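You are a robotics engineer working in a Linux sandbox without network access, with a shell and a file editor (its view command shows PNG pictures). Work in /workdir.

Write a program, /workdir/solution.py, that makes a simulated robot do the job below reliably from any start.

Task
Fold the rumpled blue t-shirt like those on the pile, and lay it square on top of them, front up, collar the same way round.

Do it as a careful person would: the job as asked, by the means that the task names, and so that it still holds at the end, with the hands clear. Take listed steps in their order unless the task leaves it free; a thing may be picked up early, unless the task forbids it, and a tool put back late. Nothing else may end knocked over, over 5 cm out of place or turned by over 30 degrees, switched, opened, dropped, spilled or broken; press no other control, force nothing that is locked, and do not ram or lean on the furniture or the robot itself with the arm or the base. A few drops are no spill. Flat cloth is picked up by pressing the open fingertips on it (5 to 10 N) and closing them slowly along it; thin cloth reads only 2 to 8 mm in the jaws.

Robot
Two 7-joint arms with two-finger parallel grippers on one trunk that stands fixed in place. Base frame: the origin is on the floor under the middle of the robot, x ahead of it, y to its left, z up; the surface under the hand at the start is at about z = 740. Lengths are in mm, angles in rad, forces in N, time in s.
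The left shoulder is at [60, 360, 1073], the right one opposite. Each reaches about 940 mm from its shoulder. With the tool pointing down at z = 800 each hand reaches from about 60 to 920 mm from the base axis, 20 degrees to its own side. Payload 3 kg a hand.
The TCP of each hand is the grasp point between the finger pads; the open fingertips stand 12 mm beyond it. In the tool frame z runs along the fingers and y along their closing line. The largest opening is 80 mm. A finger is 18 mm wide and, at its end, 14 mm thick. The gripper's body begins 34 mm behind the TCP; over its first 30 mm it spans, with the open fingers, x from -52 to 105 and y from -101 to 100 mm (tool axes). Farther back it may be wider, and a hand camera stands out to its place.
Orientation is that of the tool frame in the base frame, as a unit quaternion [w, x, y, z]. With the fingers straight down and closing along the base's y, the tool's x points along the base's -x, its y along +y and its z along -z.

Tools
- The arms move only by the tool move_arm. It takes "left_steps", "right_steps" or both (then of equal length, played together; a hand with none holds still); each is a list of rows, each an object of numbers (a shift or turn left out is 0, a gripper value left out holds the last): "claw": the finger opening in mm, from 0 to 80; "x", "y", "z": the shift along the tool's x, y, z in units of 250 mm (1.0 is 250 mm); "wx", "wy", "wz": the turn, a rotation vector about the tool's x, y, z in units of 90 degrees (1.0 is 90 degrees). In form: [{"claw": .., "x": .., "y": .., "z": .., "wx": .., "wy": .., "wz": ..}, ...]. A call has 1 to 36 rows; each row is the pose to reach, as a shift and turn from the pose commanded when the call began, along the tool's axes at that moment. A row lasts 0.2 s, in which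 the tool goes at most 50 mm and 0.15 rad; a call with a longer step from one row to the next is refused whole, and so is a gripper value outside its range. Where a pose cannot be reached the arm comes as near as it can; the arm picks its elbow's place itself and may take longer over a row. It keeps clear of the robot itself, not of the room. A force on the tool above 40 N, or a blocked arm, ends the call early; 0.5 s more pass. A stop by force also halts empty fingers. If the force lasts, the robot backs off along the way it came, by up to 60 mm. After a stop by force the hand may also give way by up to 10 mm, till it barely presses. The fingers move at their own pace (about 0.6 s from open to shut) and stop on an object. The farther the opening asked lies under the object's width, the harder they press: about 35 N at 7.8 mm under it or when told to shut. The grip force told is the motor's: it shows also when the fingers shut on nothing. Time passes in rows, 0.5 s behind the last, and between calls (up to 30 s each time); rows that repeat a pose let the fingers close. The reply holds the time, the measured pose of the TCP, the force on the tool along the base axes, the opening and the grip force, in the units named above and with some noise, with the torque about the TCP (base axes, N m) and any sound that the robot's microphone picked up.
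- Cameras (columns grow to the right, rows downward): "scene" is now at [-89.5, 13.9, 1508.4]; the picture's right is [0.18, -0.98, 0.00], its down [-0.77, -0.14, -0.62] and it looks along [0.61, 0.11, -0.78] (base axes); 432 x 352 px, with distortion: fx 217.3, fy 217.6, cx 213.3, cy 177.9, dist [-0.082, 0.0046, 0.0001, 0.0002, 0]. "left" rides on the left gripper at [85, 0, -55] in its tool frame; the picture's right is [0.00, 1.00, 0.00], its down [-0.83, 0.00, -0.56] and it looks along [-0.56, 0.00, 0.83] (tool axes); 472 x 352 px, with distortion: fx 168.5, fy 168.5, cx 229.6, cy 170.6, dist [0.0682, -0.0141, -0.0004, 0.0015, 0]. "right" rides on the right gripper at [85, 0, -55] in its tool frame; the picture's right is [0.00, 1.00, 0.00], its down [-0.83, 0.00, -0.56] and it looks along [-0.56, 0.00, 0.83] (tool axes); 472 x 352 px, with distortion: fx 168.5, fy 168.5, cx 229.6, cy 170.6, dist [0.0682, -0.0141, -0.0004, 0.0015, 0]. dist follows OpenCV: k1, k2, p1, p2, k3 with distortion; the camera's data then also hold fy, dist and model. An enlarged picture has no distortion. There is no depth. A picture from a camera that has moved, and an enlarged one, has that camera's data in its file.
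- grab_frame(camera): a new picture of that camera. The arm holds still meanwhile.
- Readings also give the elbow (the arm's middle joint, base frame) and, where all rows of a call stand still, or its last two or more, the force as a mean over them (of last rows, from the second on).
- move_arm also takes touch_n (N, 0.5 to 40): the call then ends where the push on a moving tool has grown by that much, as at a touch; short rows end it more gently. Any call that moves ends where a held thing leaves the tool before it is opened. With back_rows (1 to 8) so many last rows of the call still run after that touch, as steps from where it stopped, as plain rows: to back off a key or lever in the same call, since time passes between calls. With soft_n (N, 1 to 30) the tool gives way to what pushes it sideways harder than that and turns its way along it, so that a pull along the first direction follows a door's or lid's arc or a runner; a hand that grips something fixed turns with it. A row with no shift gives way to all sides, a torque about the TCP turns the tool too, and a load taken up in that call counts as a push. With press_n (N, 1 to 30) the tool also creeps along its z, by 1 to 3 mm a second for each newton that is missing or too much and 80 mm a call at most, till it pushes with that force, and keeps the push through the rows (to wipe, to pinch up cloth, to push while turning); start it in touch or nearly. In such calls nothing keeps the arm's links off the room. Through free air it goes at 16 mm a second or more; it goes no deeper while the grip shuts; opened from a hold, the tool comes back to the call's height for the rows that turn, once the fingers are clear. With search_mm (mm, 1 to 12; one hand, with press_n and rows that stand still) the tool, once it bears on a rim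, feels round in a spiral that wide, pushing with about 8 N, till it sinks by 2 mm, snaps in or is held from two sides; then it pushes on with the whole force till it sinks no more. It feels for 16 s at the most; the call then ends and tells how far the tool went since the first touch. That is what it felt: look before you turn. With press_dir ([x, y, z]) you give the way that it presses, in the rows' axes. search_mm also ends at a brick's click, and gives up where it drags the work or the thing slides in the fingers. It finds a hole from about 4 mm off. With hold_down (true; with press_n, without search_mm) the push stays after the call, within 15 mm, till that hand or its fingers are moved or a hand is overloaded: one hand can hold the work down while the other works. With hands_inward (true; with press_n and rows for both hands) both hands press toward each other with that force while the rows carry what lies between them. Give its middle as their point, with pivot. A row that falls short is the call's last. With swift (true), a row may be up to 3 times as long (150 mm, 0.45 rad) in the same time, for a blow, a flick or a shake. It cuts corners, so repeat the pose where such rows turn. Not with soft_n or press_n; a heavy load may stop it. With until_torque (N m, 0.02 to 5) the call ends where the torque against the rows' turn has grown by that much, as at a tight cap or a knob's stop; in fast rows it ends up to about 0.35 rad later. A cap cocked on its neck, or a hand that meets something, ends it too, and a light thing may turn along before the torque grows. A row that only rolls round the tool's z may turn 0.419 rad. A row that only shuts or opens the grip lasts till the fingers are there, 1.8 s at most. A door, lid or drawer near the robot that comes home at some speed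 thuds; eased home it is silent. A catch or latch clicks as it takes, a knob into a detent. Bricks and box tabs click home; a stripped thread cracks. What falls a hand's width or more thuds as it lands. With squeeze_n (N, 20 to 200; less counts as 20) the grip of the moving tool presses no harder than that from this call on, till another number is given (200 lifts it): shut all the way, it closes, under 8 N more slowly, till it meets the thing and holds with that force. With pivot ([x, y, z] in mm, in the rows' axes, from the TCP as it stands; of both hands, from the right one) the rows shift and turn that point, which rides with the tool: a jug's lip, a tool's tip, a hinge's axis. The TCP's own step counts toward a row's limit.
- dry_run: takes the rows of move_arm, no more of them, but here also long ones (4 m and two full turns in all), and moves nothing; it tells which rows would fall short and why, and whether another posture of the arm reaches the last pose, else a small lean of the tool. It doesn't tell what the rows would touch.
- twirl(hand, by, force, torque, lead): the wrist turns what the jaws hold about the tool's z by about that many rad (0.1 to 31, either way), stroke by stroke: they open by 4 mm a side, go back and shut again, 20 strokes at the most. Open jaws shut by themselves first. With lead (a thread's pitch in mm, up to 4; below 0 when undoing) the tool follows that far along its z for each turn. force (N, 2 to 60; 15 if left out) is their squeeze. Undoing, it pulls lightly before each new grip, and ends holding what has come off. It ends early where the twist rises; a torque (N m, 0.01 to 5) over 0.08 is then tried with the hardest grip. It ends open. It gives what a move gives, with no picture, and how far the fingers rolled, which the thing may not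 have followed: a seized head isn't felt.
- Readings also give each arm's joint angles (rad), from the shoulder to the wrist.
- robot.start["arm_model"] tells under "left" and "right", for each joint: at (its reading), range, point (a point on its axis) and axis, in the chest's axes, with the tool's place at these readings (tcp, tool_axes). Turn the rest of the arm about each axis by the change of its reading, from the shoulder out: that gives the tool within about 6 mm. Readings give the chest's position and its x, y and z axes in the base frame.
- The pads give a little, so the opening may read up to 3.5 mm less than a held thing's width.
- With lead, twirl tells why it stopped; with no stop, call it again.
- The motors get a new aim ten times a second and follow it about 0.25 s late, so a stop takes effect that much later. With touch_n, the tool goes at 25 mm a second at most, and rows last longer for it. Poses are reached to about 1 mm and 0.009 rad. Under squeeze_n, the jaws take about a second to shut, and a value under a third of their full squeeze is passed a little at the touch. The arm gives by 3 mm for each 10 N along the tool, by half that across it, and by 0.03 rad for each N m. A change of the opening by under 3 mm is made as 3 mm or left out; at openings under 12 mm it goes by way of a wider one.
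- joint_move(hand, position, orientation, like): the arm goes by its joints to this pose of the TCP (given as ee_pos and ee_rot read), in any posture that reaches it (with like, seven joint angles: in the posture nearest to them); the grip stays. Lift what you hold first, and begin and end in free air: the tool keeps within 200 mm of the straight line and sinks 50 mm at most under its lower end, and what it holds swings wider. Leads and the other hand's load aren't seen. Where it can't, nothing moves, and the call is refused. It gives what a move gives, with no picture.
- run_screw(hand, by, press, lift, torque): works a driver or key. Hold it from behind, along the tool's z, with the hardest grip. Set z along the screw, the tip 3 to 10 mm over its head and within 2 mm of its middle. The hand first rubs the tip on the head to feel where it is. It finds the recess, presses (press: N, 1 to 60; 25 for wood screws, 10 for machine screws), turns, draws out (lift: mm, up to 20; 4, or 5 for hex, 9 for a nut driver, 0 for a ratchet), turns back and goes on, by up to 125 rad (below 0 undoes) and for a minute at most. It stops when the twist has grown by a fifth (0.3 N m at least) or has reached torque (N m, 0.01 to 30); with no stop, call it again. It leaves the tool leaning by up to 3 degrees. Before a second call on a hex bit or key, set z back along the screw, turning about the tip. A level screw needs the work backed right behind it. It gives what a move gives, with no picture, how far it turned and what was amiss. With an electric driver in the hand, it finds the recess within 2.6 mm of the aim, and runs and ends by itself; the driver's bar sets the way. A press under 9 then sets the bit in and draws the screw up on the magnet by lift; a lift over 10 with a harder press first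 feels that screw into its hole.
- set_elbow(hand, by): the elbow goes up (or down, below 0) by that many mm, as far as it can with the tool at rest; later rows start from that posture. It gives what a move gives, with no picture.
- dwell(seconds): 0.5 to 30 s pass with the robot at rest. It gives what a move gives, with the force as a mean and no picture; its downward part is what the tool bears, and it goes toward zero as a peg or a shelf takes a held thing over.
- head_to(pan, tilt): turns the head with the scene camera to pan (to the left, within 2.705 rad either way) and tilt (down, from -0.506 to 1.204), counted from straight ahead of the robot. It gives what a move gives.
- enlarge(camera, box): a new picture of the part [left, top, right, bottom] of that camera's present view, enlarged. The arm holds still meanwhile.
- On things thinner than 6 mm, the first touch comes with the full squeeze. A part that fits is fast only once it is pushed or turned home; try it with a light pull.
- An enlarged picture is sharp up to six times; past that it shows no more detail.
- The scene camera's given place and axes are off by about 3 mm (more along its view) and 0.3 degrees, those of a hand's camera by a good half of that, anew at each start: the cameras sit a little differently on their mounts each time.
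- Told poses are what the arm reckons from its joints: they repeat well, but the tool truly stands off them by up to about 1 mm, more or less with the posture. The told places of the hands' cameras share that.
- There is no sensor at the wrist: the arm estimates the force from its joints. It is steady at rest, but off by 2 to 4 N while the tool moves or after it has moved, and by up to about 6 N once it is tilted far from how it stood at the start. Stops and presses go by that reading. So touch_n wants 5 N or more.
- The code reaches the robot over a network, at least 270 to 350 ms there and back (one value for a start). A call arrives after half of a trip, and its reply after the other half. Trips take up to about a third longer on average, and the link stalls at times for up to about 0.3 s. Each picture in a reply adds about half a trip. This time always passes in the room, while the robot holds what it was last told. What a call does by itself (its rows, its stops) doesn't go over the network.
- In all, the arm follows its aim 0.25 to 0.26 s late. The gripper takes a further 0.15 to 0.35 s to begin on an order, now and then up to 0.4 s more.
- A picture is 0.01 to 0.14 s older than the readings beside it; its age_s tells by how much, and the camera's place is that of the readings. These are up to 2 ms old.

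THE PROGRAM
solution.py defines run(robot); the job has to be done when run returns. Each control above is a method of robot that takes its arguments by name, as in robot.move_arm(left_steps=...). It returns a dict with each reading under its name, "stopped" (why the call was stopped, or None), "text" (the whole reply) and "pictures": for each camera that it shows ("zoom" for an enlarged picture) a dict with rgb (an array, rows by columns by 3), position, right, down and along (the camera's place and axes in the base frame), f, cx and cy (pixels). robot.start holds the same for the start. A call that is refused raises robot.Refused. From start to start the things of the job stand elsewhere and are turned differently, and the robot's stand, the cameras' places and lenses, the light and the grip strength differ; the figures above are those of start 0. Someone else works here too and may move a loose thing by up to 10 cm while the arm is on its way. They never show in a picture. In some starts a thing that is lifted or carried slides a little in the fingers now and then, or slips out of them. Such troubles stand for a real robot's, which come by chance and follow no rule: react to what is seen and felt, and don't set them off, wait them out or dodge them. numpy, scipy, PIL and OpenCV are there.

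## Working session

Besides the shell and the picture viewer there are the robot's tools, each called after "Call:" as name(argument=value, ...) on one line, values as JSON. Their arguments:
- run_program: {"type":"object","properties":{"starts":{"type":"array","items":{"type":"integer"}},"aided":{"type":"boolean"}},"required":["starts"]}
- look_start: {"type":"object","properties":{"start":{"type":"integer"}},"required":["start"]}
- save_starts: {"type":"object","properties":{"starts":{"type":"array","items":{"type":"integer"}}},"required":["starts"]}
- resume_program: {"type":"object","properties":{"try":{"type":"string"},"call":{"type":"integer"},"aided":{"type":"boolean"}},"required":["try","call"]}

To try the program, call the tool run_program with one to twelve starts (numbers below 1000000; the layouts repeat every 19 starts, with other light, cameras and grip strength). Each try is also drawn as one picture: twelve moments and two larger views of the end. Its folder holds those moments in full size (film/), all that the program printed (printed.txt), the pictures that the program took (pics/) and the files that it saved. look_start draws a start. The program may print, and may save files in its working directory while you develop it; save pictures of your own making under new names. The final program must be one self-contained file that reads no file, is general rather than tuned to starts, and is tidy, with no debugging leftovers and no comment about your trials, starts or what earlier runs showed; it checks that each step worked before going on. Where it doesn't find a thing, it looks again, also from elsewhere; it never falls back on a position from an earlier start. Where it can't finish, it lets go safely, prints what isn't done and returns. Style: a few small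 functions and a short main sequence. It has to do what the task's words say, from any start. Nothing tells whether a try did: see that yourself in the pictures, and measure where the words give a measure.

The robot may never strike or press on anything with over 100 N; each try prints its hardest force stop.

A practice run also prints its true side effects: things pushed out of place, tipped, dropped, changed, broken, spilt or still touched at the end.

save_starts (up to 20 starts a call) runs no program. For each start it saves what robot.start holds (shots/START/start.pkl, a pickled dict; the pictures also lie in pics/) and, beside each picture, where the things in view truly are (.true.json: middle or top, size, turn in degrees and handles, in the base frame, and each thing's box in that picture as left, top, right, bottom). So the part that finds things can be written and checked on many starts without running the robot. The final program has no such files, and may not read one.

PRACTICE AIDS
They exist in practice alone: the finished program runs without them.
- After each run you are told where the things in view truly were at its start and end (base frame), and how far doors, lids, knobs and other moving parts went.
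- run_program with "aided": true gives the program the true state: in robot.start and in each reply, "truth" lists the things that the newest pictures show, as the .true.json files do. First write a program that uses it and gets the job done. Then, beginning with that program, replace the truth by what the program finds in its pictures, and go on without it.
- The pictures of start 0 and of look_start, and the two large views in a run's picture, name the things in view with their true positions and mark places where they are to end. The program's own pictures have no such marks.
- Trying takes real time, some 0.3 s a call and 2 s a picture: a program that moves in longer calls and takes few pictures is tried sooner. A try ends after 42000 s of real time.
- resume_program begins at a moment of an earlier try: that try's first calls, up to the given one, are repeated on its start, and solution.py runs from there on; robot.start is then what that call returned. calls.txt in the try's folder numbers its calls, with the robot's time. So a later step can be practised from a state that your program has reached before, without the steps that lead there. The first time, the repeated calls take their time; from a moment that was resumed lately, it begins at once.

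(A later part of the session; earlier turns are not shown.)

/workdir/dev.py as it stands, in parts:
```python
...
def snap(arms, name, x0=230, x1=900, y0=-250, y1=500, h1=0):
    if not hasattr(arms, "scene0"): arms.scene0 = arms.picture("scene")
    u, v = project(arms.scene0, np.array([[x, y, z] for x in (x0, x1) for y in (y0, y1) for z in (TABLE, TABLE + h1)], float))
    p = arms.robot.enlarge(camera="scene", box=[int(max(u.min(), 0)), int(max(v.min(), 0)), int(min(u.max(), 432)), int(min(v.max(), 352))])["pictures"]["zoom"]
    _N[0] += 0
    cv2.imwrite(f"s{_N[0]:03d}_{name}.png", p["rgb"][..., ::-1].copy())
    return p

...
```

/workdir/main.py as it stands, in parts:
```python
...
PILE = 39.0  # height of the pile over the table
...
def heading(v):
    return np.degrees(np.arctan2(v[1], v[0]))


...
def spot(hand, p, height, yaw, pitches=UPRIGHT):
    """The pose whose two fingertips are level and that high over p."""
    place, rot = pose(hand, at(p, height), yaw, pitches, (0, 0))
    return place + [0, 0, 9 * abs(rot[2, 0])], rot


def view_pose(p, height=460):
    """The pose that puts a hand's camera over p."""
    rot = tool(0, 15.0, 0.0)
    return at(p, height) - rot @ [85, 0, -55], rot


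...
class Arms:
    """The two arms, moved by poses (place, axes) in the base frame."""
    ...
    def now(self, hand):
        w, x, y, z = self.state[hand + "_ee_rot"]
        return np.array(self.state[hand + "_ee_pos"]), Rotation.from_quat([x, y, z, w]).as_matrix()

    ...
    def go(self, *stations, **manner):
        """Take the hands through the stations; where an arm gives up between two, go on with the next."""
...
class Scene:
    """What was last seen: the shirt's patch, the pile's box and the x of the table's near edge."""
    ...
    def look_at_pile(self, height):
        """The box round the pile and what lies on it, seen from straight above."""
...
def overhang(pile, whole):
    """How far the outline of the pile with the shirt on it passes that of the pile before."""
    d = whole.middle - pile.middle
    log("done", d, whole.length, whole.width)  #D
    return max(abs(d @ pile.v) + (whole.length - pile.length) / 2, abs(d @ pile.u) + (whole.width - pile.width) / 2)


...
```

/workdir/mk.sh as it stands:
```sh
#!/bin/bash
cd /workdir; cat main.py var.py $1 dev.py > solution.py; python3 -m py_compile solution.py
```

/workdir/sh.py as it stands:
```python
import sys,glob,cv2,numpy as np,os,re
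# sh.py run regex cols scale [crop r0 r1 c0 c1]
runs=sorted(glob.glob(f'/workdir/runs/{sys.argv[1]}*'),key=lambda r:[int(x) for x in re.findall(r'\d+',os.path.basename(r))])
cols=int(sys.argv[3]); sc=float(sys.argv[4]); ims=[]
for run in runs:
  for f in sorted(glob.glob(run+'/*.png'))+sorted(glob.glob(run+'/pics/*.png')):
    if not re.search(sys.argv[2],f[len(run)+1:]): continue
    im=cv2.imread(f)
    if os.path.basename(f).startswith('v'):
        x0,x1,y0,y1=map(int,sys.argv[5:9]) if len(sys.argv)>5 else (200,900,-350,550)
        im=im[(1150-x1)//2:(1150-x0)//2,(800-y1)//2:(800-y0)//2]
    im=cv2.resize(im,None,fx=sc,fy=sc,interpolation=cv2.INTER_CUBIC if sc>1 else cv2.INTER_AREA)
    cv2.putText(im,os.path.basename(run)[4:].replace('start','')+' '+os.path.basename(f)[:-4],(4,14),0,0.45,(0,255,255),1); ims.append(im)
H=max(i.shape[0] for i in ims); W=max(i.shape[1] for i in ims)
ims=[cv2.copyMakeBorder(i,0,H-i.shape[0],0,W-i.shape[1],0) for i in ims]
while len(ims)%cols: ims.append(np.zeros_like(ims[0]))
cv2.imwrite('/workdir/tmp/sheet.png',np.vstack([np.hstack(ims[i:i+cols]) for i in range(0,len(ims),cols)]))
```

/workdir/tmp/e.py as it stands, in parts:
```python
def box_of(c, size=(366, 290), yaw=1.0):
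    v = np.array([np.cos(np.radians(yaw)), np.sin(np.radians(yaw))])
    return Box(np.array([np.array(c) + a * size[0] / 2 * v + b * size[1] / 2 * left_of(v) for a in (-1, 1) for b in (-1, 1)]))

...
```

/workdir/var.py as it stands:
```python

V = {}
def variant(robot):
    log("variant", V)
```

```bash
cd /workdir && R=_c python3 relief.py 075 4 0.8 2>&1 | tail -14 | cut -c1-200; python3 sh.py 075 '^s.*done' 4 1.0
```

```text
202 far-2 near+0 L+7 R+6 | h 23 sd 7.5 max 41 steep 8% | L 127 132 136 139 148 148 145 | R 134 138 141 144 146 144 131
203 far-0 near-9 L+7 R-4 | h 23 sd 7.7 max 38 steep 9% | L 132 132 134 147 150 144 140 | R 138 139 138 139 136 132 130
205 far-8 near-9 L-2 R-2 | h 23 sd 5.8 max 35 steep 6% | L 126 131 137 138 140 138 131 | R 136 136 138 139 136 129 120
209 far-7 near-6 L-2 R+4 | h 24 sd 6.4 max 35 steep 7% | L 123 129 131 140 141 135 128 | R 135 138 142 147 145 139 132
211 far-10 near+52 L+48 R+46 | h 25 sd 14.2 max 80 steep 9% | L 137 141 147 149 152 146 135 | R 142 144 147 148 148 148 141
214 far+7 near-7 L+3 R-7 | h 28 sd 7.2 max 42 steep 5% | L 124 130 137 146 146 140 136 | R 128 133 133 134 134 128 125
215 far-17 near-7 L+10 R-6 | h 21 sd 6.5 max 35 steep 7% | L 136 142 147 147 151 153 139 | R 135 137 134 137 137 135 126
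216 far-15 near+14 L+5 R+6 | h 25 sd 7.3 max 40 steep 9% | L 132 140 145 146 146 138 124 | R 136 137 142 146 148 149 130
219 far+7 near-11 L-8 R+10 | h 26 sd 7.3 max 38 steep 8% | L 104 129 129 131 135 134 113 | R 132 136 139 147 151 153 144
220 far-5 near+0 L-5 R+1 | h 25 sd 7.9 max 41 steep 10% | L 111 136 135 136 133 133 123 | R 134 134 138 141 144 138 132
222 far-4 near+7 L+2 R-0 | h 24 sd 7.8 max 40 steep 6% | L 135 141 142 139 145 144 130 | R 134 141 141 141 138 132 125
223 far-10 near-10 L+6 R-5 | h 23 sd 6.4 max 34 steep 11% | L 122 129 137 143 147 149 141 | R 136 136 136 136 138 135 132
```

View /workdir/tmp/sheet.png

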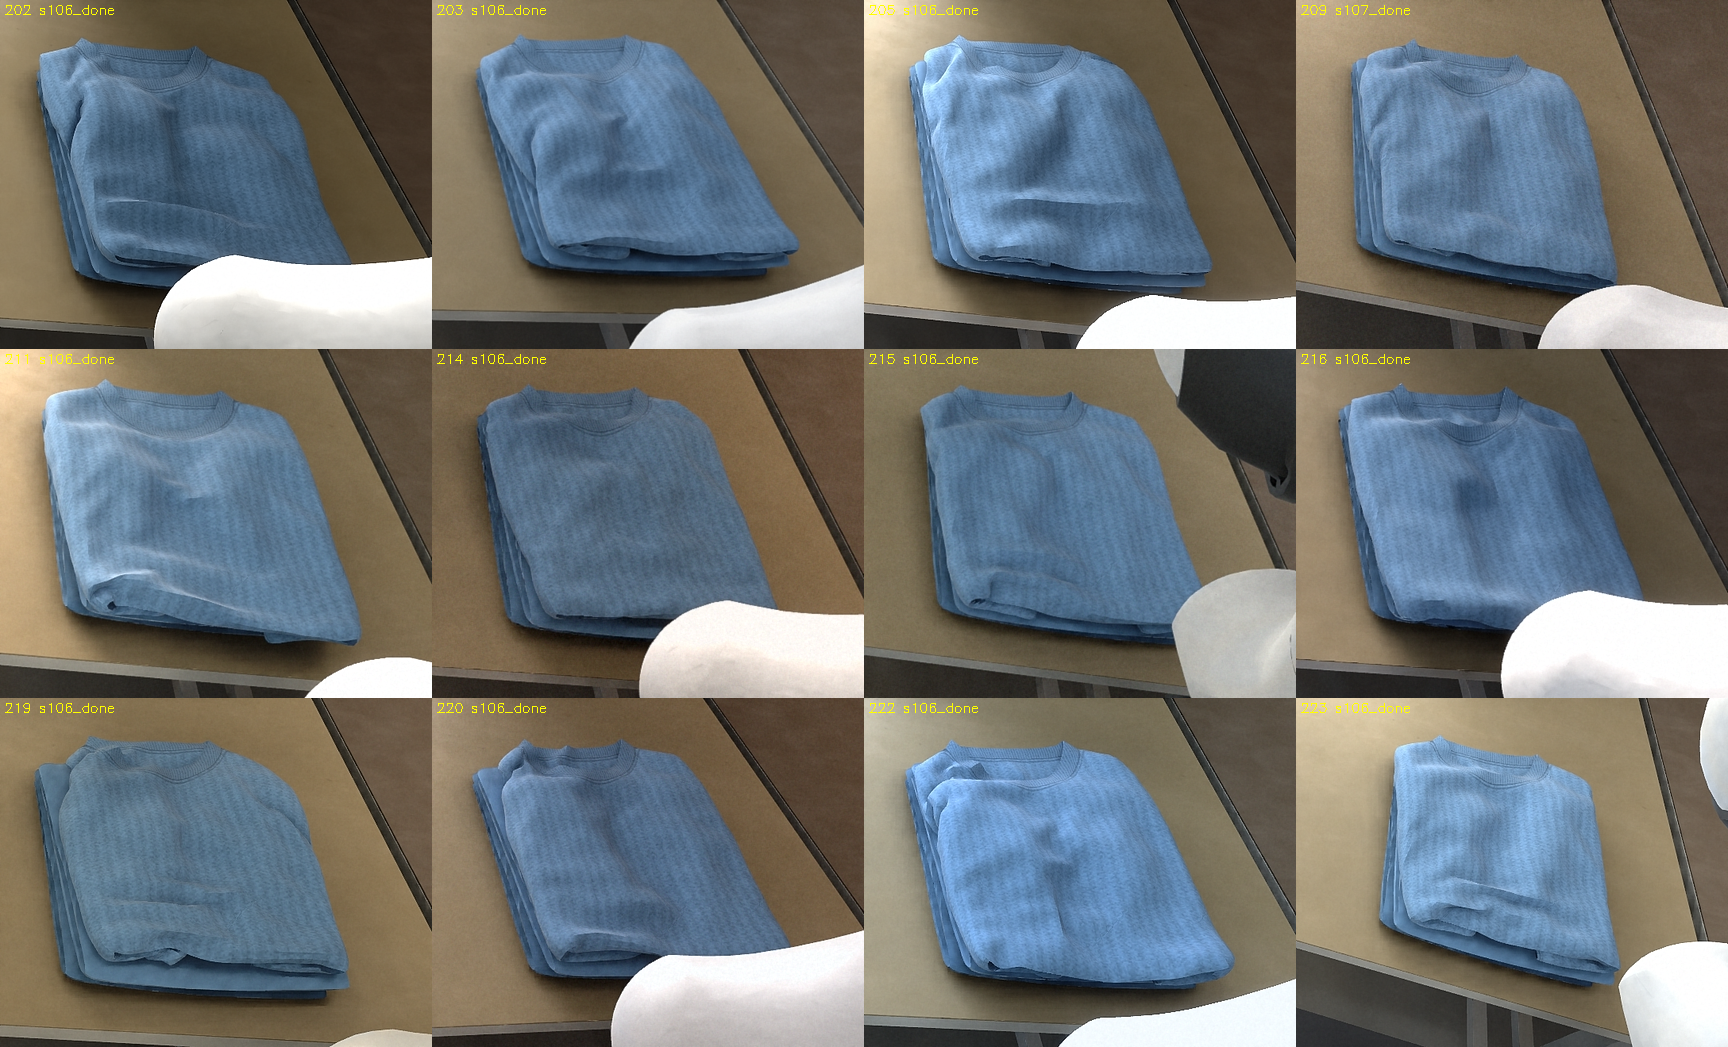

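```bash
cd /workdir && grep -h "^pile" runs/075_start2{20,22,19}/log.txt; sed -n 100,106p runs/075_start220/calls.txt | tr '\n' ';'; cat > ex/e78.py <<'EOF'

def shoulder(arms, pile, s, path, yaw=40):
    over, *stroke = [{"right": spot("right", pile.middle + a * pile.v + s * b * pile.u, PILE + z, heading(pile.v) + s * yaw)} for a, b, z in path]
    arms.go(over, over, claw=26)
    arms.go(*stroke, step=15)

def run(robot):
    arms = Arms(robot); scene = Scene(arms)
    arms.state = robot.dwell(seconds=0.5)
    p = arms.now("right")[0]
    pile = scene.pile = box_of(p[:2] - view_pose(np.array([-20.0, 0]))[0][:2], (359, 284)); v = pile.v
    def P(n):
        overhang(pile, scene.look_at_pile(45))
        snap(arms, n, pile.middle[0] - 20, pile.middle[0] + 220, pile.middle[1] - 180, pile.middle[1] + 180, 60)
    P("before")
    shoulder(arms, pile, 1, ((95, 70, 62), (98, 72, 20), (135, 105, 11), (150, 120, 9), (150, 120, 62))); P("left")
    shoulder(arms, pile, -1, ((95, 70, 62), (98, 72, 20), (135, 105, 11), (150, 120, 9), (150, 120, 62))); P("right")
    shoulder(arms, pile, 1, ((95, 70, 62), (98, 72, 14), (135, 105, 7), (150, 120, 6), (150, 120, 62))); P("left2")
EOF
cat ex/base62.py ex/e78.py > tmp/e.py; ./mk.sh tmp/e.py
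```

```text
pile [468.6, -483.8] 0.5 357.8 282.5
pile [516.2, -483.8] 1.4 360.5 286.5
pile [571.1, -386.2] 1.0 359.5 285.2
100 225.3 s move_arm;101 232.3 s move_arm;102 235.7 s move_arm;103 243.5 s move_arm;104 247.6 s move_arm;105 247.9 s grab_frame;106 248.4 s enlarge;
```

Call:
resume_program(try="075_start220", call=103, aided=true)

```text
start 220: the program ran to its end; ended at 273 s after 20 calls; force stops 0; side effects: none; picture: runs/078_start220/film.png
truly, at the start (base frame, mm): blue t-shirt middle [534.0, -46.0, 751.0], its own corners (two of the hem, then the upper outer ends) [[284.0, 180.0, 742.0], [296.0, -261.0, 741.0], [676.0, -304.0, 760.0], [674.0, 189.0, 741.0]], the middle of its top edge [692.0, -57.0, 742.0], 56% lying open; folded blue t-shirt middle [474.0, -484.0, 769.0], turned -89.0 degrees; folded blue t-shirt middle [491.0, -479.0, 749.0], turned -91.0 degrees
truly, at the end (base frame, mm): blue t-shirt middle [469.0, -472.0, 797.0], its own corners (two of the hem, then the upper outer ends) [[535.0, -471.0, 781.0], [549.0, -546.0, 795.0], [515.0, -521.0, 790.0], [499.0, -439.0, 780.0]], the middle of its top edge [648.0, -485.0, 781.0], 23% lying open; folded blue t-shirt middle [474.0, -484.0, 769.0], turned -89.0 degrees; folded blue t-shirt middle [491.0, -479.0, 749.0], turned -91.0 degrees
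```

```bash
cd /workdir && cat runs/078*/log.txt | sed -E 's/.*(centre: [^]]*\]).*(neck: [^]]*\]).*/\1 \2/; s/ q\[[^]]*\]//g; s/ l\[.* r\[/ r[/' | grep -v "^#" | uniq | cut -c1-100; python3 sh.py '078' '^[sv]0' 4 1.0 260 690 -680 -280
```

```text
centre: [454, -485, 792] neck: [648, -485, 781]
done [169.4, 198.8] 364.1 289.6
centre: [464, -476, 795] neck: [648, -485, 781]
done [169.0, 198.4] 362.0 286.0
centre: [469, -472, 797] neck: [648, -485, 781]
done [168.0, 198.4] 364.0 286.0
```

View /workdir/tmp/sheet.png

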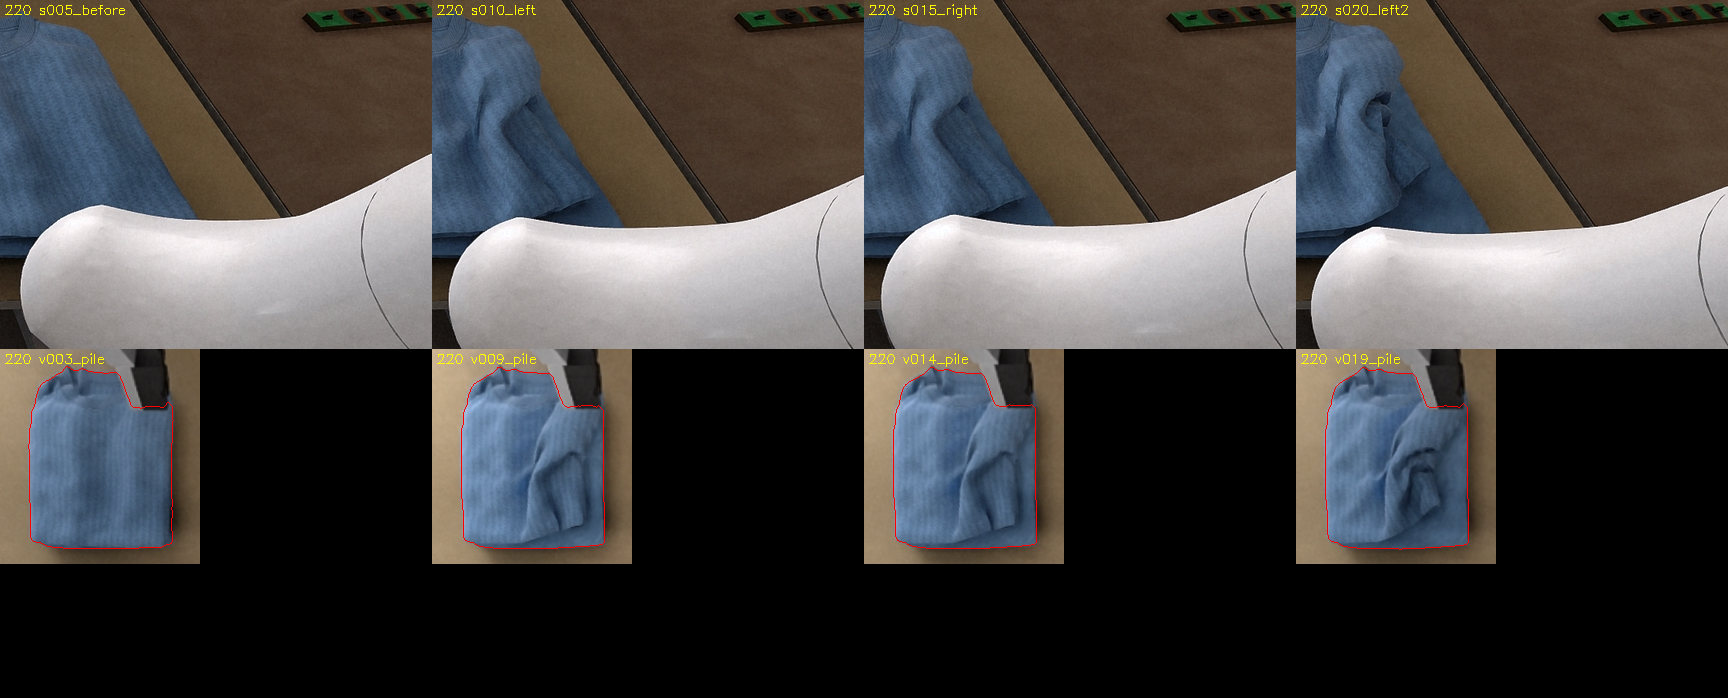

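```bash
cd /workdir && sed -i 's/box_of(p\[:2\] - view_pose(np.array(\[-20.0, 0\]))\[0\]\[:2\]/box_of((468.6, -483.8)/' ex/e78.py && grep box_of ex/e78.py && cat ex/base62.py ex/e78.py > tmp/e.py; ./mk.sh tmp/e.py
```

```text
    pile = scene.pile = box_of((468.6, -483.8), (359, 284)); v = pile.v
```

Call:
resume_program(try="075_start220", call=103, aided=true)

```text
start 220: the program ran to its end; ended at 273 s after 20 calls; force stops 0; side effects: none; picture: runs/079_start220/film.png
truly, at the start (base frame, mm): blue t-shirt middle [534.0, -46.0, 751.0], its own corners (two of the hem, then the upper outer ends) [[284.0, 180.0, 742.0], [296.0, -261.0, 741.0], [676.0, -304.0, 760.0], [674.0, 189.0, 741.0]], the middle of its top edge [692.0, -57.0, 742.0], 56% lying open; folded blue t-shirt middle [474.0, -484.0, 769.0], turned -89.0 degrees; folded blue t-shirt middle [491.0, -479.0, 749.0], turned -91.0 degrees
truly, at the end (base frame, mm): blue t-shirt middle [456.0, -483.0, 792.0], its own corners (two of the hem, then the upper outer ends) [[534.0, -471.0, 781.0], [539.0, -550.0, 791.0], [489.0, -540.0, 780.0], [499.0, -439.0, 780.0]], the middle of its top edge [651.0, -486.0, 781.0], 27% lying open; folded blue t-shirt middle [474.0, -484.0, 769.0], turned -89.0 degrees; folded blue t-shirt middle [491.0, -479.0, 749.0], turned -91.0 degrees
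```

```bash
cd /workdir && cat runs/079*/log.txt | sed -E 's/.*(centre: [^]]*\]).*(neck: [^]]*\]).*/\1 \2/; s/ q\[[^]]*\]//g; s/ l\[.* r\[/ r[/' | grep -v "^#" | uniq | cut -c1-100; python3 sh.py '079' '^[s]0' 4 1.0; cp tmp/sheet.png tmp/a.png; python3 sh.py '079' '^[v]0' 4 2.1 260 690 -680 -280;  python3 -c "
import cv2,numpy as np
a,b=cv2.imread('tmp/sheet.png'),cv2.imread('tmp/a.png'); b=cv2.resize(b,(a.shape[1],b.shape[0]*a.shape[1]//b.shape[1])); cv2.imwrite('tmp/sheet.png',np.vstack([a,b]))"
```

```text
centre: [454, -485, 792] neck: [648, -485, 781]
done [4.4, -0.2] 370.2 284.8
centre: [455, -484, 792] neck: [649, -486, 781]
done [1.4, -2.2] 368.0 284.0
centre: [455, -484, 792] neck: [650, -486, 781]
done [4.6, -1.4] 370.3 285.3
centre: [456, -483, 792] neck: [651, -486, 781]
done [6.4, -0.4] 371.8 284.3
```

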